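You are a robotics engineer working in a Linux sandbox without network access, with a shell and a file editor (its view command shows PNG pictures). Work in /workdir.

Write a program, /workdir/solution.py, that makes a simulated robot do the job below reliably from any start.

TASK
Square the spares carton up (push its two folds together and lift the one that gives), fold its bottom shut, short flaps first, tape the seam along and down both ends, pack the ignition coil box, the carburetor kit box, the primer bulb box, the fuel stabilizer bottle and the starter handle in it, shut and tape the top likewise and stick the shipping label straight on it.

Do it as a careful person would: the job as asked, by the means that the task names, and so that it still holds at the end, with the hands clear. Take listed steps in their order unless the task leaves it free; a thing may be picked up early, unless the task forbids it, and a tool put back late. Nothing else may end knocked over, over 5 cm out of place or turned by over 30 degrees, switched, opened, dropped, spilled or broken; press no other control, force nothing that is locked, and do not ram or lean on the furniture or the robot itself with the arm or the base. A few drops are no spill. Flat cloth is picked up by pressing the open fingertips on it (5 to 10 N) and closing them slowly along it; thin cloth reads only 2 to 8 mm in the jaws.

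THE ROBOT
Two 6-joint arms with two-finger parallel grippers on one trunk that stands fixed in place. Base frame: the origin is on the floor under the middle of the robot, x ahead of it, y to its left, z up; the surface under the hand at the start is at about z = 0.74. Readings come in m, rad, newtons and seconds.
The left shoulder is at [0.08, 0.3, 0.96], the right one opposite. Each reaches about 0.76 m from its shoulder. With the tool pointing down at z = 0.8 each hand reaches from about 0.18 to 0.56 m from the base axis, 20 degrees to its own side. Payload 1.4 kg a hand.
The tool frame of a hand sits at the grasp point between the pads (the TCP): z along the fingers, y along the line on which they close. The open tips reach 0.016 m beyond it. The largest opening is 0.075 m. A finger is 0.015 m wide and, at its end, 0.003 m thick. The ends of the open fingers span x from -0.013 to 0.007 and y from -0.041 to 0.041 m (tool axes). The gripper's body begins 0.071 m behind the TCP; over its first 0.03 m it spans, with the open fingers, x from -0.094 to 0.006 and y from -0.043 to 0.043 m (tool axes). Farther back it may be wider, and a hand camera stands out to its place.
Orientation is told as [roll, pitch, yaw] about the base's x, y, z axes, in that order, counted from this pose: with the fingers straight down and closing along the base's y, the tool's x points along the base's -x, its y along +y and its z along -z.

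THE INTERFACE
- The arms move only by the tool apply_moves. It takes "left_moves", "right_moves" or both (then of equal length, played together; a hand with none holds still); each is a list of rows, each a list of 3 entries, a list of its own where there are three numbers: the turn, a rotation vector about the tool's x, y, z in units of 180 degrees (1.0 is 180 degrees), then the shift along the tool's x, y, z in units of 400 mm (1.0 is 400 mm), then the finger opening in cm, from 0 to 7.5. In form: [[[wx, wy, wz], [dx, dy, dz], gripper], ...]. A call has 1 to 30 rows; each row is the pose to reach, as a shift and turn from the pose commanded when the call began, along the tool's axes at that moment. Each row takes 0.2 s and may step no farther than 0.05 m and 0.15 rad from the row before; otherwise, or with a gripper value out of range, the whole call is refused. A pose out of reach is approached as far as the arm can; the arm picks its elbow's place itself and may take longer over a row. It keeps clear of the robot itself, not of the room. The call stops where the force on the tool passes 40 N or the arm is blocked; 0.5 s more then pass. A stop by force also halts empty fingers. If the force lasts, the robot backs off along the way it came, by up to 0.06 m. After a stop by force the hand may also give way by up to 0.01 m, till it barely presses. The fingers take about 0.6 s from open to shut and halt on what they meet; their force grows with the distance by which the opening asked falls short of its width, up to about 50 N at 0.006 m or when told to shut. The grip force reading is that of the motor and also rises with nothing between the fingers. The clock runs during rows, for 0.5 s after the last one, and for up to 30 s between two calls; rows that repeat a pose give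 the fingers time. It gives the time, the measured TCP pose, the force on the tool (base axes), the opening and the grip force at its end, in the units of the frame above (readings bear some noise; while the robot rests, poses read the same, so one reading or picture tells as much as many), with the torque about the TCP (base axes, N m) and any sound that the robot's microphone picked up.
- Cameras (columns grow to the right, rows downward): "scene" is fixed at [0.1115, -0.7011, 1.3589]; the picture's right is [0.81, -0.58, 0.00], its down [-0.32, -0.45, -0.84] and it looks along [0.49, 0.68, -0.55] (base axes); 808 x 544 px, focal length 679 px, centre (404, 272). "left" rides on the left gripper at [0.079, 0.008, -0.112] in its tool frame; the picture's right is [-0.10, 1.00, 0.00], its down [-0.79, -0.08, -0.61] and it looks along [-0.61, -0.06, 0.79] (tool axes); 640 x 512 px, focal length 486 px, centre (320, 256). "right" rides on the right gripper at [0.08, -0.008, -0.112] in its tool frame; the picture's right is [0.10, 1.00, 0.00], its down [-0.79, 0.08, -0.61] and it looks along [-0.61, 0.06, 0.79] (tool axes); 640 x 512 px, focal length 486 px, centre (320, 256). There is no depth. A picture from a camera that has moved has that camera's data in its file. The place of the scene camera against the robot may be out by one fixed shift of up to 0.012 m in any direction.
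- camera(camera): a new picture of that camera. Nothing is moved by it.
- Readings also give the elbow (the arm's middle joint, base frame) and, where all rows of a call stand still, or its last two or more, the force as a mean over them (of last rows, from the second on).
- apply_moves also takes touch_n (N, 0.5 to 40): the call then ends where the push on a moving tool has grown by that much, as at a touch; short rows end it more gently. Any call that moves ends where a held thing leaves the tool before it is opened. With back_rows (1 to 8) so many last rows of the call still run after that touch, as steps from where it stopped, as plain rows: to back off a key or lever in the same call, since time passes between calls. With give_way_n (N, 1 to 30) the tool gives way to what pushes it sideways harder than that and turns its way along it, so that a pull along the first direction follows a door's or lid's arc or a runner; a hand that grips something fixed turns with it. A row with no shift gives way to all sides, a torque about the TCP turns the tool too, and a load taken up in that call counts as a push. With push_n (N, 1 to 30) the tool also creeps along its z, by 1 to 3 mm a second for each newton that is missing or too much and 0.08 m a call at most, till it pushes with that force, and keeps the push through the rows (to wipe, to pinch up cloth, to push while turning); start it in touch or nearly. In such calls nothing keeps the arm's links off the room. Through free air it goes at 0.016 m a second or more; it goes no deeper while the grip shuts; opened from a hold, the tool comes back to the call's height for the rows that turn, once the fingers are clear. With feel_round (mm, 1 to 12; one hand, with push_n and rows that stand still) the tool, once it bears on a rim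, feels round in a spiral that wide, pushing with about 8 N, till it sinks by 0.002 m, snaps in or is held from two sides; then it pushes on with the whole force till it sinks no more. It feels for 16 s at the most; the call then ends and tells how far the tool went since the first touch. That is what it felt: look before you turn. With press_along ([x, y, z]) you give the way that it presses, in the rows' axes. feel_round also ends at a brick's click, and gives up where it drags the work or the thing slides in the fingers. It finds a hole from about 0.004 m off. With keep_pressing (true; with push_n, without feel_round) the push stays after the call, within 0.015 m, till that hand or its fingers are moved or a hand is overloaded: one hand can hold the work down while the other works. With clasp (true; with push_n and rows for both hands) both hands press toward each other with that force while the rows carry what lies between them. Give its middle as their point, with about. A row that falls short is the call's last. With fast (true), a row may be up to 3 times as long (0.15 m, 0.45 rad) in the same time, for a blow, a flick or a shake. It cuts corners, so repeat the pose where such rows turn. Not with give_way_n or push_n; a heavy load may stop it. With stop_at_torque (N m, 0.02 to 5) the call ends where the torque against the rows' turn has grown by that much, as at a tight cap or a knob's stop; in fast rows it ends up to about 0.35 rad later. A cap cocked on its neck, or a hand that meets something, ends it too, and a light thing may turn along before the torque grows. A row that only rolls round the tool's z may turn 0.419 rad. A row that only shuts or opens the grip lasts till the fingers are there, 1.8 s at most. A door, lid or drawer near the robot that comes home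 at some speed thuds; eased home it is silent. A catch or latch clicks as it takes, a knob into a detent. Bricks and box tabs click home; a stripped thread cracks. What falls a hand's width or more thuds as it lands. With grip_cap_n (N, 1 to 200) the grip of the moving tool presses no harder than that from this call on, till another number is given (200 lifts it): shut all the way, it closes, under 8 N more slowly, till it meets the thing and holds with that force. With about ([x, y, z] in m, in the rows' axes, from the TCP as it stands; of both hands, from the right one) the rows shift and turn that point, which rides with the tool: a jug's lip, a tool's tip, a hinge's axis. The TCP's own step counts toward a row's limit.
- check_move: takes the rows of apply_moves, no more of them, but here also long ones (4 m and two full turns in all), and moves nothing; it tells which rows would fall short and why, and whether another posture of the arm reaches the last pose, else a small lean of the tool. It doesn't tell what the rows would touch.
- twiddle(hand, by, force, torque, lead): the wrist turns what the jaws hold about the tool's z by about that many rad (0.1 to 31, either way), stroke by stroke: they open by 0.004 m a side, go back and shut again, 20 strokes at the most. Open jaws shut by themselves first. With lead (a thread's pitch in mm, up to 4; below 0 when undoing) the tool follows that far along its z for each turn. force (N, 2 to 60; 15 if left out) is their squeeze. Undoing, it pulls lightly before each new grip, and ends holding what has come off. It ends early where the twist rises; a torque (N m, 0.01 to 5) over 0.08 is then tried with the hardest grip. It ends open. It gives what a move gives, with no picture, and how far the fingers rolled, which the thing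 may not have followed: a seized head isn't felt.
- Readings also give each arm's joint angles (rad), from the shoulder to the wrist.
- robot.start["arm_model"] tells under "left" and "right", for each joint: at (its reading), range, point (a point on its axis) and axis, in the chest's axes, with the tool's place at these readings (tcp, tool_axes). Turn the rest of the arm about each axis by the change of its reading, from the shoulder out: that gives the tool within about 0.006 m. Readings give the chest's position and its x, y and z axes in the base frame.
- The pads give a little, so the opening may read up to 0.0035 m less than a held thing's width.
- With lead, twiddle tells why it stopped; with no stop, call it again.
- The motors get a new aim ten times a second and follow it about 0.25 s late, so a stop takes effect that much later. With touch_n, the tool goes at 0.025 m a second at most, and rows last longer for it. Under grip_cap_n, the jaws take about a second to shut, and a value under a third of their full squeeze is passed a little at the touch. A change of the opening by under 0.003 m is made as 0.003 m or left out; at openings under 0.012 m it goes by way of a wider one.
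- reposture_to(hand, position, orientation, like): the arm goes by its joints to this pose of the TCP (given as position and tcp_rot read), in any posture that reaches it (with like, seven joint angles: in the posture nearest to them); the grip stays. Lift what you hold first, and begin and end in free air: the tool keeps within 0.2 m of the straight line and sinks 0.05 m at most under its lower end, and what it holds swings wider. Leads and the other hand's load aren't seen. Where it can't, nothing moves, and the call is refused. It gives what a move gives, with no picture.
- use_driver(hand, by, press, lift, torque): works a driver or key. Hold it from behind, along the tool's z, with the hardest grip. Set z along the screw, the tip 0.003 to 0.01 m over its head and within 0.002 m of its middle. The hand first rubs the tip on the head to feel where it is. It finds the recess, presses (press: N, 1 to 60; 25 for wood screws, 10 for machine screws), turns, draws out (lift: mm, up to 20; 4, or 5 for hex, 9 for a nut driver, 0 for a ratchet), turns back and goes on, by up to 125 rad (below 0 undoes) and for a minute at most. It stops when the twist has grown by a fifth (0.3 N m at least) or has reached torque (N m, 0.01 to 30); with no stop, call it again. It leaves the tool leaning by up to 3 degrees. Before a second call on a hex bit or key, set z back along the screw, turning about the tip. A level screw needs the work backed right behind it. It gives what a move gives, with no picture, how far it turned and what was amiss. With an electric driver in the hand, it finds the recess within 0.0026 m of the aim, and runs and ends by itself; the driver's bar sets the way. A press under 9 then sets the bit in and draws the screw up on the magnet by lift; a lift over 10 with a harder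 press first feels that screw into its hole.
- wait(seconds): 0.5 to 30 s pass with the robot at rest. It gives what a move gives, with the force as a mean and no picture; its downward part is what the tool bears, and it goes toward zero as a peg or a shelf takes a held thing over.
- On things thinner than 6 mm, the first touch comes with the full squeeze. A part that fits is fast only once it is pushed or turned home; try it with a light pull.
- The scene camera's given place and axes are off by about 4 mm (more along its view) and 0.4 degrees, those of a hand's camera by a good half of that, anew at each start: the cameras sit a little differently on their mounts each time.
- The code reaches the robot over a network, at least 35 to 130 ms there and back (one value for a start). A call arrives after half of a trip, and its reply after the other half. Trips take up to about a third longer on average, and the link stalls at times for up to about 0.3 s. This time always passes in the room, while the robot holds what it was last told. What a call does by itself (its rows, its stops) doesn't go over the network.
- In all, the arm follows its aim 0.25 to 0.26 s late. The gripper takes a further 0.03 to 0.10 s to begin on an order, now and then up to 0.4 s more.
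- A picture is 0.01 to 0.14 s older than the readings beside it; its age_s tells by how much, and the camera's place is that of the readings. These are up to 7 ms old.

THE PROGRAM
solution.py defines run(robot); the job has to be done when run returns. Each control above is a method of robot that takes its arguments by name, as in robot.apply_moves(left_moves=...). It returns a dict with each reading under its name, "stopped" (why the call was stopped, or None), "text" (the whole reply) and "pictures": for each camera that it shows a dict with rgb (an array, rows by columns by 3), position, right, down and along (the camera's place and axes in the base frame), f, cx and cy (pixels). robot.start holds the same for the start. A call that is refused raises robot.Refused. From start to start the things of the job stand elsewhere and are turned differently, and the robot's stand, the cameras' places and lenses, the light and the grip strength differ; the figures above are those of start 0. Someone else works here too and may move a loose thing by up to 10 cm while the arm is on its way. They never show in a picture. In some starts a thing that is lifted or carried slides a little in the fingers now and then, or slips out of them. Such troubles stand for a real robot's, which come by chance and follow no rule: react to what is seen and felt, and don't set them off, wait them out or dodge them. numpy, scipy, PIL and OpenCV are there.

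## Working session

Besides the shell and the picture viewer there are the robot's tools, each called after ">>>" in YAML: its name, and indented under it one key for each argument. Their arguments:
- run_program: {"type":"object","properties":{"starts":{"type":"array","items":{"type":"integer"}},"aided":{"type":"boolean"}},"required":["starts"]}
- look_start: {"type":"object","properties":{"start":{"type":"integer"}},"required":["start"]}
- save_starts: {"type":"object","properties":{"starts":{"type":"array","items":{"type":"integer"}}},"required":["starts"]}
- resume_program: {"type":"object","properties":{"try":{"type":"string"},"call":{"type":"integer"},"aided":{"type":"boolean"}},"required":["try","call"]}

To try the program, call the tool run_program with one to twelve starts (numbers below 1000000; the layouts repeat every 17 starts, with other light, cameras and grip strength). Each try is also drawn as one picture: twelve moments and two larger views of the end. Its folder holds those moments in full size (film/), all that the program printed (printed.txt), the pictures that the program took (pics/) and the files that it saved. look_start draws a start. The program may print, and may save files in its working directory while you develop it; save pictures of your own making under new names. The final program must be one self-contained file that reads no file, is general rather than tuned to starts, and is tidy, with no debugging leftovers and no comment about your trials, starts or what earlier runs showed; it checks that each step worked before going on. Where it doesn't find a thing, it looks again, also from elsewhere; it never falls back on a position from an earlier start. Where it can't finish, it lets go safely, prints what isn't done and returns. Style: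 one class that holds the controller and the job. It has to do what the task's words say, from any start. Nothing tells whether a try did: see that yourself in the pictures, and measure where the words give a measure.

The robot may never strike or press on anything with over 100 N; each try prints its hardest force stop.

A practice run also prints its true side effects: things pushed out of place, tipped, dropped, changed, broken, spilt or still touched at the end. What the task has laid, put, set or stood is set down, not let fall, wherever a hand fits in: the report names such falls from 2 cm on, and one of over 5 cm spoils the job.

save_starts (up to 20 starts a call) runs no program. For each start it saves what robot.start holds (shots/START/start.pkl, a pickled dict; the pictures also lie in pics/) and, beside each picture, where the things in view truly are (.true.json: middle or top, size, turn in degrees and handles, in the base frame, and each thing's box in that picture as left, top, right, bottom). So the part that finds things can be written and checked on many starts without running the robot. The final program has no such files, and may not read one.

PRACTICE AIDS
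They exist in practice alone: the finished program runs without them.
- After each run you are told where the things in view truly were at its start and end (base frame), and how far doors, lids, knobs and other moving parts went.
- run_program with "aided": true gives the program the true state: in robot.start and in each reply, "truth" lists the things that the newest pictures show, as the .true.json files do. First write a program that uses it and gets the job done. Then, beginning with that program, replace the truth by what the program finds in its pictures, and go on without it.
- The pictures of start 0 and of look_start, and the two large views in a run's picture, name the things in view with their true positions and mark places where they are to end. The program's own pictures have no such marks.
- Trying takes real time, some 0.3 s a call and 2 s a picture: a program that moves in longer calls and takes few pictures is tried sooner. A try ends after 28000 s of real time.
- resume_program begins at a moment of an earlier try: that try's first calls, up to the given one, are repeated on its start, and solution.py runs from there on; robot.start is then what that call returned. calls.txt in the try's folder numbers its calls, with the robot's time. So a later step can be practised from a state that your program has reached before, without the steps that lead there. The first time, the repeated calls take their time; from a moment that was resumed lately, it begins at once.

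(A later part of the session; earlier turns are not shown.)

```bash
cd /workdir && cat src/e_look.py
```

```text
    # ------------------------------------------------------------ seeing

    def photo(self, source, held=True):
        """Takes a picture; the arms are left out of it, and so is what they hold unless held is False."""
        shot = self.robot.camera(camera=source)["pictures"][source]
        picture = SimpleNamespace(source=source, focal=shot["f"], centre=vec(shot["cx"], shot["cy"]), told=camera_pose(shot))
        if source in HANDS:
            arm, (eye, axes) = self.arm[source], picture.told
            R = axes @ arm.mount[1].T
            q = inverse(arm, eye - R @ arm.mount[0], R)[0]
            picture.q = q[0] + FLEX * (own_weight(arm, q) + self.load_torques(source, q, self.hand[source].push))[0]
        self.place_cameras([picture])
        cover = []
        for h, hand in self.hand.items():
            carried = np.r_[hand_balls(SIDE[h], 100 * self.reading[h + "_width"]), hand.held[:None if held else 0]]
            centres, radii = arm_balls(self.arm[h], self.posture(h), carried)
            cover += list(centres[0][:, None] + (radii + (0.006 if h == source else 0.015))[:, None, None] * unit(CUBE))
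        hidden = shadow(picture, cover)
        hidden[410:] |= source in HANDS
        picture.image = develop(shot["rgb"], hidden)
        if self.tints:
            balance(picture, self.tints[source])
        self.keep(picture, shot, cover)  #D
        return picture

    def photos(self, **options):
        return [self.photo(source, **options) for source in ("scene", *HANDS)]

    def place_cameras(self, pictures):
        """Gives pictures the places from which they were truly taken."""
        for picture in pictures:
            if picture.source == "scene":
                picture.eye, picture.axes = picture.told[0] + self.scene_error[:3], picture.told[1] @ turn(self.scene_error[3:])
        for h, arm in self.arm.items():
            own = [picture for picture in pictures if picture.source == h]
            if own:
                p, R, _, _ = forward(arm, np.array([picture.q for picture in own]) + arm.error[:6])
                eyes = p + arm.error[6:9] + R @ (arm.mount[0] + arm.error[9:12])
                for picture, eye, axes in zip(own, eyes, R @ arm.mount[1] @ turn(arm.error[12:])):
                    picture.eye, picture.axes = eye, axes

    def view(self, h, target, distance, unlike=(), steep=(30, 42, 54, 66, 78)):
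        """Takes a hand, with its fingers shut, to look at a spot, and gives its picture in a list (empty if it can't).

        The arm's posture is as little like those of the pictures given as can be, or else near the present one."""
        arm, hand, boxes = self.arm[h], self.hand[h], self.obstacles()
        backs = np.array([level(bearing) * cos(angle) + UP * sin(angle) for bearing in range(0, 360, 15) for angle in steep])
        R = np.array([frame(-back, np.cross(back, UP)) for back in backs])[:, None] @ about(UP, np.arange(0, 360, 20))
        R = R.reshape(-1, 3, 3) @ (arm.mount[1] @ about(X, 11)).T
        eyes = np.repeat(target + distance * backs, 18, 0)
        p = eyes - R @ arm.mount[0]
        q, others = self.solve(h, p, R)[0], [picture.q for picture in unlike if picture.source == h]
        costs = -0.5 * np.min([norm((q - other) * vec(1.5, 1, 1, 1, 1, 0.6)) for other in others], 0) if others else 0
        costs = costs + 0.08 * np.abs(q - hand.q).sum(1) + 2 * np.maximum(0.1 - SIDE[h] * (p - target)[:, 1], 0)
        costs = costs + 2 * blocked(eyes, eyes + 0.6 * (target - eyes), self.obstacles("unknown"), 1)
        for _ in range(3):
            k, worth = self.best(h, [(p, R, boxes, (), self.balls(OTHER[h]))], costs, 0)
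            if k is None:
                break
            if self.route(h, q[k], 0) is not None:
                self.travel(h, p[k], R[k], 0)
                return [self.photo(h)]
            costs = costs + 9 * (norm(q - q[k]) < 0.6)
        print("   no view", h, target)  #D
        return []

    def match(self, name, thing, pictures, reaches=FAR, spread=(*POSE_SPREAD, 1e-5)):
        """The thing as it best fits the pictures near where it is thought to be, and how well it fits, from 0 to 1.

        The spread tells how far off its x, y, turn and height may be."""
        def changed(values):
            new = shifted(thing, values)
            if name != "carton":
                return altered(new, origin=new.origin + values[3] * UP)
            return altered(standing(new, skew=new.skew + values[3]), flaps=new.flaps + values[4:].reshape(2, 4))

        if name == "carton":
            loose = [1e-3 if end in thing.taped else 12 if (2 * end - 1) * thing.axes[2, 2] > 0.5 else 1 for end in (BOTTOM, TOP)]
            spread = (*POSE_SPREAD, 1 if thing.taped else 8, *np.repeat(loose, 4))
        spread = np.array(spread)
        values, share, seen = fit(lambda trial: parts_of(name, changed(trial)), 0 * spread, spread, pictures, reaches,
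                                  self.obstacles(name, "unknown"))
        return altered(changed(values), seen=seen), share * min(1, seen / 30)

    def seek(self, name, thing, pictures, reach):
        """The likeliest poses of a thing within reach of where it was."""
        face = thing.axes @ SHAPES[name][0][1] if name == "leaflet" else np.eye(3)
        bearings = np.arange(-60, 61, 10) if name == "carton" and reach < 0.5 else np.arange(0, 360, 10)
        changes = search(parts_of(name, thing), thing.origin, face, pictures, self.obstacles(name, "unknown")[1:], reach, bearings, self.random)
        return [shifted(thing, change) for change in changes]

    def find(self, name, guesses, pictures, reach=0.2):
        """The best match to one of the guesses, or, where none is good, to what lies within reach of them."""
        def likeliest():
            """A match that is tried later has to be clearly better."""
            return reduce(lambda old, new: new if new[1] > old[1] + 0.02 else old, found)

        found = [self.match(name, guess, pictures) for guess in guesses if reach < 0.5]
        for guess in guesses:
            if not found or likeliest()[1] < (0.6 if name == "carton" else 0.7):
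                found += [self.match(name, pose, pictures, (0.08, 0.05) * (name == "leaflet") + FAR)
                          for pose in self.seek(name, guess, pictures, reach)]
        found += [self.match(name, twin, pictures) for twin in twins(name, likeliest()[0])]
        self.judge(name, found)  #D
        return likeliest()

    def calibrate(self, pictures, reaches):
        """Fits the errors of the arms and cameras to the pictures of the things that are known; tells how well they fit."""
        things = {name: thing for name, thing in self.things.items() if name in LOOKS} | {"carton": self.carton}

        def build(values):
            self.arm["left"].error, self.arm["right"].error, self.scene_error = np.split(values[:36], [15, 30])
            self.place_cameras(pictures)
            return [part for (name, thing), change in zip(things.items(), values[36:].reshape(-1, 3))
                    for part in parts_of(name, shifted(thing, change))]

        now = np.r_[self.arm["left"].error, self.arm["right"].error, self.scene_error, np.zeros(3 * len(things))]
        spread = np.r_[ARM_SPREAD, ARM_SPREAD, SCENE_SPREAD, np.tile(POSE_SPREAD, len(things))]
        values, share, _ = fit(build, now, spread, pictures, reaches, FURNITURE)
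        self.things.update({name: shifted(thing, change) for (name, thing), change in zip(things.items(), values[36:].reshape(-1, 3))})
        self.carton = self.things.pop("carton")
        for h in HANDS:
            self.hand[h].q = self.posture(h)
        print("   calibrated", len(pictures), round(share, 2))  #D
        return share

    def slot_depth(self, carton, pictures):
        """How much darker the flat carton is where the slots between the flaps of its upper layer should be."""
        middle, along, _, half = walls(carton)
        spots = middle[3] - along[3] * half[3] + np.outer(np.r_[0.056:0.115:0.006, -0.056:-0.115:-0.006], carton.axes[:, 2])
        spots = spots[:, None] + np.outer(np.linspace(-0.012, 0.012, 17), along[0])
        values = np.concatenate([sample(picture.image, project(picture, spots)[0]) for picture in pictures])
        light = values[values[..., 3].min(1) == 255, :, 2]
        return np.sum(np.median(light, 1) - light.min(1))

    def learn_tints(self, pictures):
        """Takes each camera's tint from the table round the flat carton."""
        spots = (self.carton.origin + self.random.uniform(-0.27, 0.27, (3000, 3))) * vec(1, 1, 0) + TABLE * UP
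        spots = spots[np.abs(box_distance(spots, panels(self.carton)).min(1) - 0.04) < 0.025]
        self.tints = {source: table_tint([picture for picture in pictures if picture.source == source], spots)
                      for source in ("scene", *HANDS)}
        for picture in pictures:
            balance(picture, self.tints[picture.source])

    def find_flat_carton(self, pictures):
        """Finds the flat carton and, from it, roughly the errors of the arms and cameras; adds to the pictures."""
        self.carton = self.seek("carton", flat_carton(0.3, 0, 0), pictures, 0.7)[0]
        for h in HANDS:
            for _ in range(3):
                pictures += self.view(h, self.carton.origin, 0.48, pictures)
            self.park(h)
        self.calibrate(pictures, (0.05, 0.04) + FAR)
        self.carton = max((shifted(self.carton, (0, 0, a)) for a in (0, 180)), key=lambda c: self.slot_depth(c, pictures))
        if self.calibrate(pictures, FAR) < 0.65:
            raise RuntimeError("the flat carton wasn't seen well")
        self.learn_tints(pictures)

    def find_table(self, pictures):
        """Fits the table's top, from the leaflet that stands near its back edge."""
        leaflet = self.things["leaflet"]
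        guess = altered(leaflet, origin=leaflet.origin - 0.195 * leaflet.axes[:, 1])

        def top(change):
            return [(shifted(guess, change).origin, shifted(guess, change).axes, vec(0.6, 0.345, 0.0005))]

        change, share, seen = fit(lambda trial: [(top(trial), "bare")], ZERO, vec(0.04, 0.04, 8), pictures,
                           (0.12, 0.08, 0.05, 0.03, 0.02), self.obstacles()[1:])
        print("   table", change, round(share, 2), seen)  #D
        self.table = top(change)[0]

    def survey(self):
        """Finds all things, and from them the errors of the arms and cameras. The hands stay high till all is known."""
        self.things, self.carton, self.tints = {"unknown": make_thing(ZERO, np.eye(3))}, None, {}
        for h in HANDS:
            self.park(h)
        pictures = [self.photo("scene")]
        for bearings, reaches in (((25, -10, -45), (0.3, 0.55)), ((60, 100, 135), (0.3, 0.5)), ((80, 45, 5, -30), (0.42, 0.65))):
            for h in HANDS:
                for bearing, reach in product(bearings, reaches):
                    pictures += self.view(h, COLUMN * vec(1, SIDE[h], 1) + reach * level(SIDE[h] * bearing) + TABLE * UP, 0.52)
                self.park(h)
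            if self.carton is None:
                self.find_flat_carton(pictures)
            for least in (0.5, 0.38):
                for name in [name for name in LOOKS if name not in self.things][::-1]:
                    thing, share = self.find(name, [make_thing(vec(0.3, 0, TABLE), np.eye(3))], pictures, 0.7)
                    if share > least:
                        self.things[name] = thing
                self.calibrate(pictures, FAR)
            missing = [name for name in LOOKS if name not in self.things]
            if not missing:
                break
        else:
            raise RuntimeError("not found: " + ", ".join(missing))
        del self.things["unknown"]
        self.find_table(pictures)
        for h, names in (("left", list(SPARES)[:3]), ("right", ("tape gun", "label feeder"))):
            for distance in (0.26, 0.33, 0.26, 0.33):
                pictures += self.view(h, self.carton.origin, distance, pictures)
            for name in names:
                pictures += self.view(h, self.things[name].origin, 0.26, pictures)
            self.park(h)
        self.calibrate(pictures, NEAR)
        if self.match("carton", self.carton, pictures, ())[1] < 0.7:
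            raise RuntimeError("the carton has moved while it was being looked at")

    def see_carton(self):
        """Looks where the carton is and in which of the states that it may be in, and at what lies round it."""
        pictures = []
        for tips in ((), (), (90, 180, 270)):
            for h in HANDS:
                if not self.hand[h].load:
                    pictures += self.view(h, self.carton.origin, 0.44, pictures)
            pictures.append(self.photo("scene"))
            tipped = [standing(self.carton, axes=self.carton.axes @ about(X, tip)) for tip in tips if self.carton.skew > 75]
            carton, share = self.find("carton", [self.carton, *self.maybe, *tipped], pictures)
            if share > 0.55:
                self.carton, self.maybe = carton, []
                break
        else:
            raise RuntimeError("the carton isn't seen as it should be")
        for name, thing in self.things.items():
            there, share = self.match(name, thing, pictures, ())
            if there.seen > 25 and share < 0.25 and not self.packed(name):
                there, share = self.find(name, [thing], pictures)
                self.things[name] = there if share > 0.5 else thing

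    def check_carton(self):
        """Makes sure, just before it is touched, that the carton is still where it was."""
        pictures = self.photos()
        if self.match("carton", self.carton, pictures, NEAR)[1] < 0.4:
            carton, share = self.find("carton", [self.carton], pictures)
            if share > 0.5 and np.ptp([walls(carton)[0], walls(self.carton)[0]], axis=0).max() > 0.012:
                self.carton = carton
                raise RuntimeError("the carton has been moved")

    def see(self, name, h):
        """Looks where a thing is on the table and on which of its sides it lies, from as many places as it takes."""
        old, pictures = self.things[name], []
        ways = [old.axes] + [about(axis, angle) for axis, angle in ((X, 0), (X, -90), (Y, -90))] * (name in SPARES)
        guesses = [lying(name, old.origin, axes) for axes in ways]
        for distance, count, reach, least in ((0.3, 1, 0.2, 0.7), (0.42, 4, 0.2, 0.65), (0.3, 4, 0.2, 0.45), (0.5, 4, 0.7, 0.5)):
            target = old.origin if distance > 0.3 or not pictures or share < 0.35 else thing.origin
            pictures += self.view(h, vec(*target[:2], TABLE), distance, pictures) + [self.photo("scene")]
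            thing, share = self.find(name, guesses[:count], pictures, reach)
            if share > least and self.on_table(thing.origin) > -0.02:
                self.things[name] = thing
                return thing
        raise RuntimeError(f"the {name} isn't to be seen")

    def approach(self, h, name, grasp, grip):
        """Takes a hand to a pose that is given in a thing's axes, and makes sure from there where the thing lies."""
        old = self.things[name]
        self.travel(h, *gripping(old, grasp), grip)
        pictures = [self.photo(h)]
        (thing, share), *others = [self.match(name, pose, pictures, spread=(0.008, 0.008, 8, 0.006)) for pose in [old] + twins(name, old)]
        print("   approach", name[:7], self.off(name, old), "->", self.off(name, thing), "dz %.0f" % (1e3 * (thing.origin[2] - TABLE)), round(share, 2), thing.seen, [round(o[1], 2) for o in others])  #D
        if share > max([0.6] + [other - 0.15 for _, other in others]) and apart(thing, old) < 0.015:
            self.things[name] = thing
        elif apart(self.see(name, h), old) < 0.015:
            self.travel(h, *gripping(self.things[name], grasp), grip)
        else:
            raise RuntimeError(f"the {name} wasn't where it had been")

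    def see_held(self, h):  #D[
        """Looks how what a hand holds has slid or turned between the fingers."""
        name, (place, axes) = self.hand[h].load, self.hand[h].grasp

        def grasp(change):
            return place + axes @ vec(change[0], 0, change[1]), axes @ about(Y, change[2])

        change, share, seen = fit(lambda trial: parts_of(name, self.held_thing(h, grasp(trial))), ZERO, vec(0.008, 0.005, 6),
                                  [self.photo(h, held=False)], NEAR, FURNITURE)
        print("   held", name[:7], f"#{self.n}", change, round(share, 2), seen)  #D  #D]
```

```bash
cd /workdir && cat src/f_arrange.py src/f_square.py
```

```text
    # ------------------------------------------------------------ handling things

    def take(self, h, name, grasp):
        """Grips a thing from above and lifts it."""
        ware = WARES[name]
        self.approach(h, name, (grasp[0] + 0.065 * UP, grasp[1]), min(7.5, 100 * ware.width + 2.5))
        p, R = gripping(self.things[name], grasp)
        self.move({h: [(p + 0.024 * UP, R)]}, speed=0.08)
        self.settle(h, within=0.002)
        self.move({h: [(p,)]}, speed=0.04, hold=1)
        self.settle(h, within=0.002)
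        self.nudge(h, grip=0, hold=5, grip_cap_n=ware.squeeze)
        print("   grip", name[:7], self.reading[h + "_width"], self.reading[h + "_grasp_force"])  #D
        if not -0.006 < self.reading[h + "_width"] - ware.width < 0.004:
            self.nudge(h, grip=min(7.5, 100 * self.reading[h + "_width"] + 2.5), hold=3)
            raise RuntimeError(f"the {name} wasn't gripped as it should be")
        self.homes.setdefault(name, self.things.pop(name))
        self.hold(h, name, grasp)
        self.nudge(h, 0.01 * UP, speed=0.03)
        self.nudge(h, 0.05 * UP, speed=0.08)
        self.see_held(h)  #D

    def put(self, h, goal, rise=0.06):
        """Sets what a hand holds down from above."""
        hand, name = self.hand[h], self.hand[h].load
        self.travel(h, *gripping(altered(goal, origin=goal.origin + rise * UP), hand.grasp))
        self.see_held(h)  #D
        if rise > 0.06:
            self.check_carton()
        p, R = gripping(goal, hand.grasp)
        for height, speed in ((rise, 0.08), (0.02, 0.08)):
            self.move({h: [(p + height * UP, R)]}, speed=speed)
            self.settle(h, within=0.002)
        self.move({h: [(p + 0.004 * UP,)]}, speed=0.04)
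        hand.weight = 0.0
        self.move({h: [(p, R, None, -0.5 * UP)]}, speed=0.03, hold=1)
        self.rep(h)  #D
        self.hold(h)
        del self.homes[name]
        self.things[name] = lying(name, goal.origin, about(UP, heading(goal.axes[:, 0])), lowest(moved(SHAPES[name], goal.origin, goal.axes)))
        self.nudge(h, grip=100 * WARES[name].width + 0.9, push=ZERO, hold=3)
        self.move({h: [(p + 0.03 * UP,)]}, speed=0.05)
        self.move({h: [(p + rise * UP,)]})

    def plan_move(self, name, goal, rise=0.06, leans=(0,)):
        """Which hand takes a spare to the goal, with which grasp, and how it lands there; None if neither can."""
        spare, thing, plans = SPARES[name], self.things[name], []
        way, end, tilt, ahead, lean, pitch = np.array(list(product(
            (0, 180), (0, 180), (-40, -30, -20, -15, -10, -5, 0, 10, 20, 30, 40), np.unique(np.linspace(*spare.stretch, 5)),
            leans, (0, 7, -7) if len(leans) > 1 else (0,)))).T
        G = about(UP, way) @ about(Y, -tilt) @ about(X, 180)
        g = np.outer(ahead, X) + max(0.005, spare.size[2] - 0.019) * UP - G @ TIP
        A = goal.axes @ about(X, lean) @ about(Y, pitch) @ about(UP, end)
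        o = goal.origin + np.outer(np.abs(A[:, 2, :2]) @ spare.size[:2] / 2, UP)
        boxes, table = self.obstacles(name)[1:], FURNITURE[:1]
        take, put = (thing.origin + g @ thing.axes.T, thing.axes @ G), (o + np.einsum("nij,nj->ni", A, g), A @ G)
        costs = 8 * abs(ahead - np.mean(spare.stretch)) + abs(lean) / 100 + abs(tilt) / 300 + abs(pitch) / 50
        for h in HANDS:
            slack = 0.01 * level(heading(thing.origin - COLUMN * vec(1, SIDE[h], 1)))
            stages = [(p + shift, R, boxes, table) for (p, R), shifts in (
                (put, (ZERO, rise / 3 * UP, rise * UP)), (take, (ZERO, 0.065 * UP + slack))) for shift in shifts]
            k, worth = self.best(h, stages, costs, 100 * spare.width + 0.5)
            if k is not None:
                plans.append(SimpleNamespace(hand=h, grasp=(g[k], G[k]), goal=make_thing(o[k], A[k]), rise=rise, worth=worth))
                print("   move plan", name[:7], h, way[k], end[k], tilt[k], ahead[k], lean[k], pitch[k], round(worth, 2))  #D
        return max(plans, key=lambda plan: plan.worth, default=None)

    def transfer(self, name, plan):
        self.park(OTHER[plan.hand])
        self.take(plan.hand, name, plan.grasp)
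        self.put(plan.hand, plan.goal, plan.rise)

    # ------------------------------------------------------------ making room

    def on_table(self, points):
        """How far inside the table's edge points lie."""
        centre, axes, half = self.table
        return (half - np.abs((points - centre) @ axes))[..., :2].min(-1)

    def fixtures(self):
        """The things on the table that mustn't be pushed."""
        return self.obstacles("carton", *SPARES)[len(FURNITURE):]

    def choose_places(self):
        """Where the carton is to stand: across the robot for most work, and slanted for the long flaps and the tape."""
        def worth(place, usual):
            room = min(box_distance(place.origin, self.fixtures()).min() - 0.175, self.on_table(place.origin) - 0.09, 0)
            return 3 * room - norm(place.origin[:2] - usual)

        def taping_worth(place):
            runs, places, normals = (part[np.linspace(0, len(part) - 1, 12, dtype=int)] for part in tape_way(place))
            p, R = zip(*[gun_pose(GUN_GRASP, roller, seam(place)[1], lean) for roller, lean in zip(
                places + 0.02 * normals * (runs == runs[0])[:, None], np.interp(runs, *LEANS))])
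            ease = self.ease("right", np.array(p), np.array(R), 2.2, self.obstacles("carton", "tape gun", *SPARES)).min()
            return worth(place, (0.42, -0.02)) + 0.04 * min(ease, 0.6) - abs(heading(place.axes[:, 0]) - 150) / 1000

        places = [standing(make_carton(vec(x, y, 0), about(UP, 90)))
                  for x, y in product(np.arange(0.37, 0.46, 0.01), np.arange(-0.06, 0.09, 0.02))]
        self.across = max(places, key=lambda place: worth(place, (0.39, 0)))
        self.hold("right", "tape gun", GUN_GRASP)
        self.slanted = max((shifted(place, (0, 0, twist)) for place, twist in product(places, (48, 54, 60))), key=taping_worth)
        self.hold("right")
        print("   places", self.across.origin, self.slanted.origin, heading(self.slanted.axes[:, 0]))  #D

    def work_zone(self):
        """Where no spare should lie: round the places of the carton, and behind them."""
        return [(self.across.origin + 0.2 * X, np.eye(3), vec(0.2, 0.15, 1))] + [
            box for place in (self.across, self.slanted) for box in disc(place.origin, 0.19, 1)]

    def plan_drag(self, name, thing, half, changes, costs):
        """The best way to slide a thing of this half size by one of the changes (x, y, turn), as the changes along it."""
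        grid = np.array(list(product(*[np.linspace(-size, size, int(size / 0.015) + 2) for size in half[:2]], [0])))
        grid, shares = grid @ about(UP, heading(thing.axes[:, 0])).T, np.linspace(0, 1, 13)[:, None]
        detours = np.r_[[ZERO], np.random.default_rng(0).normal(0, vec(0.05, 0.05, 15 * changes[:, 2].any()), (40, 3))]
        loose = self.obstacles(name, "tape gun", "label feeder", "leaflet")[len(FURNITURE):]
        found, least = None, np.inf
        for k in np.argsort(costs):
            if costs[k] < least:
                paths = shares * changes[k] + (1 - np.abs(2 * shares - 1)) * detours[:, None]
                middles = (thing.origin + paths) * vec(1, 1, 0) + (TABLE + 0.008) * UP
                points = middles[:, :, None] + (grid @ about(UP, -paths[..., 2].ravel())).reshape(*paths.shape[:2], -1, 3)
                hard = box_distance(points, self.fixtures()).min((2, 3))
                totals = (costs[k] + norm(detours / vec(0.3, 0.3, 150)) + 0.4 * (box_distance(points, loose).min((1, 2)) < 0.008).sum(1)
                          + 200 * np.maximum(np.minimum(hard[0, 0] - 0.002 + 0.05 * shares.T, 0.02) - hard, 0).max(1)
                          + 100 * np.maximum(0.05 - self.on_table(middles)[:, 4:].min(1), 0))
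                if totals.min() < least:
                    found, least = paths[totals.argmin()], totals.min()
        print("   drag plan", name[:7], found[6], found[-1], round(least, 2))  #D
        return found

    def plan_press(self, name, thing, path, options, above=0.05):
        """The tool poses in which the hands press on a thing along its path, or None. An option is {hand: spot from its middle}."""
        flat, boxes = name == "carton", self.obstacles(name)
        body = panels(thing) if flat else moved(SHAPES[name], thing.origin, thing.axes)
        top, turns = vec(*thing.origin[:2], TABLE + (2.5 * CARD if flat else SPARES[name].size[2])), self.turns[self.turns[:, 2, 2] < -0.4]

        def poses(spot, change, R, rise=0.0):
            return touching(top + vec(*change[:2], rise) + about(UP, change[2]) @ spot, UP, R), R

        def stages_of(option, h):
            stages = []
            for change, rise in [(path[0], above), (path[-1], above)] + [(change, 0) for change in path[::3]]:
                spin = about(UP, change[2])
                stages.append((*poses(option[h], change, turns, rise), boxes, moved(body, top - spin @ top + vec(*change[:2], 0), spin)))
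            return stages, 1 + turns[:, 2, 2]

        found, worth = self.share(options, stages_of)
        print("   press", name[:7], found and {h: turns[k][:, 2].round(1) for h, k in found[1].items()}, round(worth, 2))  #D
        return found and {h: [poses(found[0][h], change, turns[k]) for change in path] for h, k in found[1].items()}

    def drag(self, ways, rise):
        """Slides a thing over the table by pressing the fingertips on it; tells whether they have stayed on it."""
        self.move({h: [(way[0][0] + 0.01 * UP, way[0][1])] for h, way in ways.items()}, speed=0.06)
        self.settle(*ways, within=0.002)
        self.move({h: [way[0], (None, None, None, -7 * UP)] for h, way in ways.items()}, speed=0.04, hold=2)
        self.rep(*ways)  #D
        self.move({h: [(*b, None, 7 * (0.3 * unit(b[0] - a[0]) - UP)) for a, b in zip(way, way[1:])] for h, way in ways.items()},
                  speed=0.05, hold=1, strict=False)
        self.rep(*ways)  #D
        stayed = all(self.pose(h)[0][2] > way[-1][0][2] - 0.014 for h, way in ways.items())
        self.move({h: [(*self.pose(h), None, ZERO), (self.pose(h)[0] + rise * UP,)] for h in ways}, speed=0.06)
        return stayed

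    def drag_spare(self, name, path):
        old = self.things[name]
        ways = self.plan_press(name, old, path, [{h: -0.004 * unit(path[1])} for h in HANDS])
        if not ways:
            raise RuntimeError(f"the {name} is out of reach")
        (h, way), = ways.items()
        self.park(OTHER[h])
        self.approach(h, name, ((way[0][0] + 0.05 * UP - old.origin) @ old.axes, old.axes.T @ way[0][1]), 0)
        stayed = self.drag({h: [(p + self.things[name].origin - old.origin, R) for p, R in way]}, 0.05)
        self.things[name] = shifted(old, path[-1 if stayed else 2])
        self.see(name, h)

    def topple(self, name):
        """Pushes a spare that stands on a narrow side over, so that it lies flat."""
        thing, boxes = self.things[name], self.obstacles(name)
        body = moved(SHAPES[name], thing.origin, thing.axes)
        top, middle = max(((c[2] + np.abs(R[2]) @ half, c) for c, R, half in body), key=lambda pair: pair[0])
        height, thickness = top - TABLE, SPARES[name].size[2]

        def poses(side, gap, R):
            normal = side * thing.axes[:, 2]
            return touching(vec(*middle[:2], top - 0.009) + (thickness / 2 + gap) * normal, normal, R), R

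        def stages_of(option, h):
            landing = vec(*middle[:2], TABLE + 0.01) - option[h] * (thickness + height) / 2 * thing.axes[:, 2]
            return ([(*poses(option[h], 0.015, self.turns), boxes, body), (*poses(option[h], -0.6 * height, self.turns), boxes, ())],
                    2 + 2 * self.turns[:, 2, 2] + (box_distance(landing, boxes[1:]).min() < height / 2) + (option[h] < 0) / 5)

        found, _ = self.share([{h: side} for h in HANDS for side in (1, -1)], stages_of)
        if found is None:
            raise RuntimeError(f"the {name} can't be laid flat")
        (h, side), = found[0].items()
        R = self.turns[found[1][h]]
        self.park(OTHER[h])
        self.travel(h, *poses(side, 0.015, R), 0)
        self.settle(h, within=0.002)
        self.move({h: [poses(side, -0.6 * height, R)]}, speed=0.03)
        self.back_off(h)
        self.things[name] = lying(name, middle - side * (thickness + height) / 2 * thing.axes[:, 2], np.eye(3))
        self.see(name, h)

    def free_spots(self, name, near, zone):
        """Handy places for a spare outside the zone, the best first: the place, its bearing from the arm and its cost."""
        side, reach, bearing = np.array(list(product((1, -1), np.arange(0.26, 0.57, 0.05), range(-60, 91, 7)))).T
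        spots = np.c_[COLUMN[0] + reach * cos(bearing), side * (COLUMN[1] + reach * sin(bearing)), np.full(len(side), TABLE)]
        room = np.minimum(box_distance(spots, self.obstacles(name)[1:]).min(1), self.on_table(spots) + 0.015)
        costs = (norm(spots - near) + 10 * np.maximum(0.09 - room, 0) + 3 * np.maximum(abs(reach - 0.37) - 0.06, 0)
                 + (box_distance(spots, zone).min(1) < 0.055) + 0.3 * (side < 0) + (norm(spots - near) < 0.03))
        free = [k for k in np.argsort(costs) if room[k] > 0.06]
        if not free:
            raise RuntimeError(f"there is no room for the {name}")
        return spots[free], (side * bearing)[free], costs[free]

    def bring(self, name, zone):
        """Moves a spare to a handy place outside the zone: carries it where it can be gripped, else drags it."""
        thing = self.things[name]
        if thing.axes[2, 2] < 0.5:
            return self.topple(name)
        spots, bearings, costs = self.free_spots(name, thing.origin, zone)
        for (spot, bearing), twist in product(zip(spots[:8], bearings) if self.plan_move(name, thing) else [], (0, 45, -45)):
            plan = self.plan_move(name, make_thing(spot, about(UP, bearing + twist)))
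            if plan and plan.worth > 0:
                return self.transfer(name, plan)
        return self.drag_spare(name, self.plan_drag(name, thing, SPARES[name].size / 2, (spots - thing.origin) * vec(1, 1, 0), 3 * costs))

    def plan_sliding(self, carton, patience, above):
        """The path on which the flat carton goes to where both hands get at its folds, and the hands' ways."""
        goals = np.array([(*carton.origin[:2], heading(carton.axes[:, 0])),
                          *product(np.arange(0.33, 0.46, 0.03), np.arange(-0.06, 0.13, 0.03), range(-125, -54, 10))])
        changes, costs = wrap(goals - goals[0]), np.abs(wrap(goals - vec(0.38, 0, -85))) @ vec(10, 6, 0.02)
        worths = [self.square_worth(shifted(carton, change)) for change in changes]
        path = self.plan_drag("carton", carton, FLAT, changes, costs - (norm(changes) == 0) / patience + np.interp(worths, (-3, 0, 0.6), (30, 2, 0)))
        if not path.any():
            return path, None
        ways = self.plan_press("carton", carton, path, [
            {h: 0.09 * SIDE[h] * level(90 + twist - path[-1][2] / 2) for h in HANDS} for twist in (0, 25, -25)], above)
        if not ways:
            path = self.plan_drag("carton", carton, FLAT, changes[1:] * vec(1, 1, 0), costs[1:])
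            ways = self.plan_press("carton", carton, path, [{h: ZERO} for h in HANDS], above)
        if not ways:
            raise RuntimeError("the flat carton is out of reach")
        return path, ways

    def arrange(self):
        """Clears the work place of spares, and slides the flat carton there."""
        slides = 0
        for _ in range(12):
            flat, rise = opened(self.carton, 2.0), 0.04 + WIDTH * sin(self.carton.skew)
            path, ways = self.plan_sliding(flat, 1 / (1 + slides), rise)
            zone = [(c.origin, about(UP, heading(c.axes[:, 0])), FLAT + 0.01) for c in (shifted(flat, change) for change in path)]
            origin, axes, _ = zone[-1]
            zone = zone[2:] * bool(ways) + [(origin - 0.025 * axes[:, 0], axes, FLAT + vec(0.03, 0.01, 0)),
                                            (origin - FLAT[0] * axes[:, 0], axes, vec(0.1, 0.07, 1))] + self.work_zone()
            astray = [name for name in SPARES if box_distance(
                self.things[name].origin + SPARES[name].balls[:, :3] @ self.things[name].axes.T, zone).min() < SPARES[name].size[2] / 2]
            print("   astray", astray)  #D
            if astray:
                self.bring(min(astray, key=lambda name: norm(self.things[name].origin - COLUMN)), zone)
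            elif ways:
                slides += 1
                self.reach({h: [(way[0][0] + rise * UP, way[0][1], 0)] for h, way in ways.items()})
                self.drag(ways, rise)
                self.carton, self.maybe = shifted(self.carton, path[-1]), [shifted(flat, path[-1]), self.carton]
                self.see_carton()
            else:
                return
        raise RuntimeError("the work place couldn't be cleared")

    # ------------------------------------------------------------ squaring the carton up

    @staticmethod
    def fold_pose(carton, h, skew, gap=0.0, rise=0.0, push=ZERO):
        """The pose in which a hand's shut tips bear with their leading corner on its fold of the lying carton."""
        along = level(heading(carton.axes[:, 0]))
        tip = walls(carton)[0][0] * vec(1, 1, 0) + (TABLE + rise) * UP
        tip = tip - SIDE[h] * (LENGTH / 2 + 0.003 + gap) * along
        if h == "right":
            tip = tip + WIDTH * (along * cos(skew) + UP * sin(skew)) + 0.0015 * UP
        lean = 66 if h == "right" else np.interp(skew, [45, 95], [60, 50])
        R = frame(SIDE[h] * along * cos(lean) - UP * sin(lean), np.cross(along, UP))
        return tip - R @ TIP, R, 0, push

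    @staticmethod
    def top_pose(carton, skew, gap=0.0, force=0.0):
        """The pose in which the left hand's shut tips press on the upper wall of the lying carton."""
        along = level(heading(carton.axes[:, 0]))
        R = frame(along * cos(70) - UP * sin(70), np.cross(along, UP))
        return touching(walls(opened(carton, skew))[0][2] + (CARD / 2 + gap) * UP, UP, R), R, 0, -force * UP

    def square_worth(self, carton):
        boxes, worths = self.obstacles("carton", *SPARES)[1:], []
        for h in HANDS:
            poses = [self.fold_pose(carton, h, *stage) for stage in ((0, 0.015), (0, 0.035, 0.05), (45,), (103,), (103, 0.03, 0.03))]
            p, R, _, _ = zip(*poses + [self.top_pose(carton, *stage) for stage in ((90, 0.03), (145,))] * (h == "left"))
            worths.append(self.ease(h, np.array(p), np.array(R), 0, boxes).min())
        return min(worths)

    def square(self, rise, force):
        """Pushes the folds together, lifts the right one, and bends the walls past square so that they stay."""
        carton, off = self.carton, {h: np.zeros(3) for h in HANDS}
        along = level(heading(carton.axes[:, 0]))
        across, skew = np.cross(UP, along), carton.skew if carton.skew > 8 else 2

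        def at(h, *args, **options):
            p, *rest = self.fold_pose(carton, h, *args, **options)
            return p + off[h], *rest

        def miss(h, skew):
            p, R = at(h, skew)[:2]
            return self.point(h) - p - R @ TIP

        def lift(skews, speed):
            """Takes the right fold along its arc, and tells whether it has come along."""
            ways = {"left": [], "right": []}
            for skew in skews:
                wall = along * cos(skew) + UP * sin(skew)
                push = np.interp(skew, [2, 12], [0, 2]) * np.cross(wall, across) - wall * np.interp(skew, [20, 70, 100], [force, 10, 14])
                ways["left"].append(at("left", skew, push=-along * (push @ along) - 4 * UP))
                ways["right"].append(at("right", skew, push=push))
            self.move(ways, speed=speed)
            spot = WIDTH * wall + miss("right", skew) - along * (miss("left", 0) @ along)
            off["right"] -= 0.3 * across * (spot @ across)
            print("   lift %d: r %.4f skew %.0f" % (skew, norm(spot), np.degrees(np.arctan2(spot[2], spot @ along))), self.felt("right").round(1), (1e3 * miss("left", 0)).round(1))  #D
            return abs(np.hypot(spot @ along, spot[2]) - WIDTH) < 0.011

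        self.reach({h: [at(h, skew, 0.015, 0.03)] for h in HANDS})
        self.maybe = [opened(carton, angle) for angle in (2, 22, 45, 87)]
        self.move({h: [at(h, skew, 0.014, 0.004)] for h in HANDS}, speed=0.06)
        self.move({h: [at(h, skew, 0.014, -0.005 * (h == "right"), -4 * UP * (h == "left" or skew < 8))] for h in HANDS}, speed=0.03, hold=2)
        if skew < 8:
            off["right"][2] = miss("right", 0)[2] + rise - WIDTH * sin(skew)
        self.move({"left": [at("left", 0, 0.004, push=along - 4 * UP)], "right": [at("right", skew, 0.008)]}, speed=0.03, hold=1)
        self.settle("right", within=0.001)
        self.move({"left": [at("left", 0, push=4 * along - 4 * UP)], "right": [at("right", skew, -0.014)]}, speed=0.02, hold=1)
        self.rep()  #D
        for h in HANDS:
            off[h] += along * (miss(h, skew) @ along)
        steps = [([skew], 0.02)] + [(np.arange(max(a, skew), b + 1, 5), speed) for a, b, speed in (
            (5, 10, 0.015), (15, 25, 0.03), (30, 45, 0.05), (50, 70, 0.06), (75, 100, 0.05)) if b > skew]
        if abs((off["right"] - off["left"]) @ along) < 0.016 and all(lift(*step) for step in steps):
            off["right"][2] = 0.002
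            self.move({"right": [at("right", 103, push=-14 * UP)]}, speed=0.05, hold=1)
            self.trace("handover")  #D
            self.move({"left": [at("left", 100, 0.02, 0.018), at("left", 100, 0.045, 0.05)]})
            self.carton = opened(shifted(carton, off["right"] * vec(1, 1, 0)), 103.0)
            self.bend_over()
        else:
            self.move({h: [(None, None, None, ZERO), (self.aim(h)[0] - 0.03 * SIDE[h] * along + 0.02 * UP,)] for h in HANDS}, speed=0.05)

    def bend_over(self):
        """The left hand takes the leaning walls over from the right one, and presses them on till they stay square."""
        carton = self.carton
        self.travel("left", *self.top_pose(carton, 103, 0.025)[:3])
        self.move({"left": [self.top_pose(carton, 103), self.top_pose(carton, 105, 0, 10)]}, speed=0.05)
        self.trace("alone")  #D
        forces = np.interp(range(110, 146, 5), [110, 130], [13, 6])
        self.move({"left": [self.top_pose(carton, skew, 0, force) for skew, force in zip(range(110, 146, 5), forces)],
                   "right": [(*self.pose("right"), 0, ZERO), self.fold_pose(carton, "right", 103, 0.015, 0.02)]}, speed=0.05)
        self.trace("over")  #D
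        self.wait(2)
        self.move({"left": [self.top_pose(carton, skew, 0, 2) for skew in range(140, 94, -5)] + [self.top_pose(carton, 90, 0.03)]}, speed=0.05)
        self.carton = opened(carton, 87.0)

    def square_up(self):
        for rise, force in ((0.0065, 18), (0.0045, 19), (0.0075, 20), (0.002, 20)) * 2:
            if self.carton.skew > 75:
                return
            self.arrange()
            self.square(rise, force)
            self.see_carton()
        raise RuntimeError("the carton doesn't open")
```

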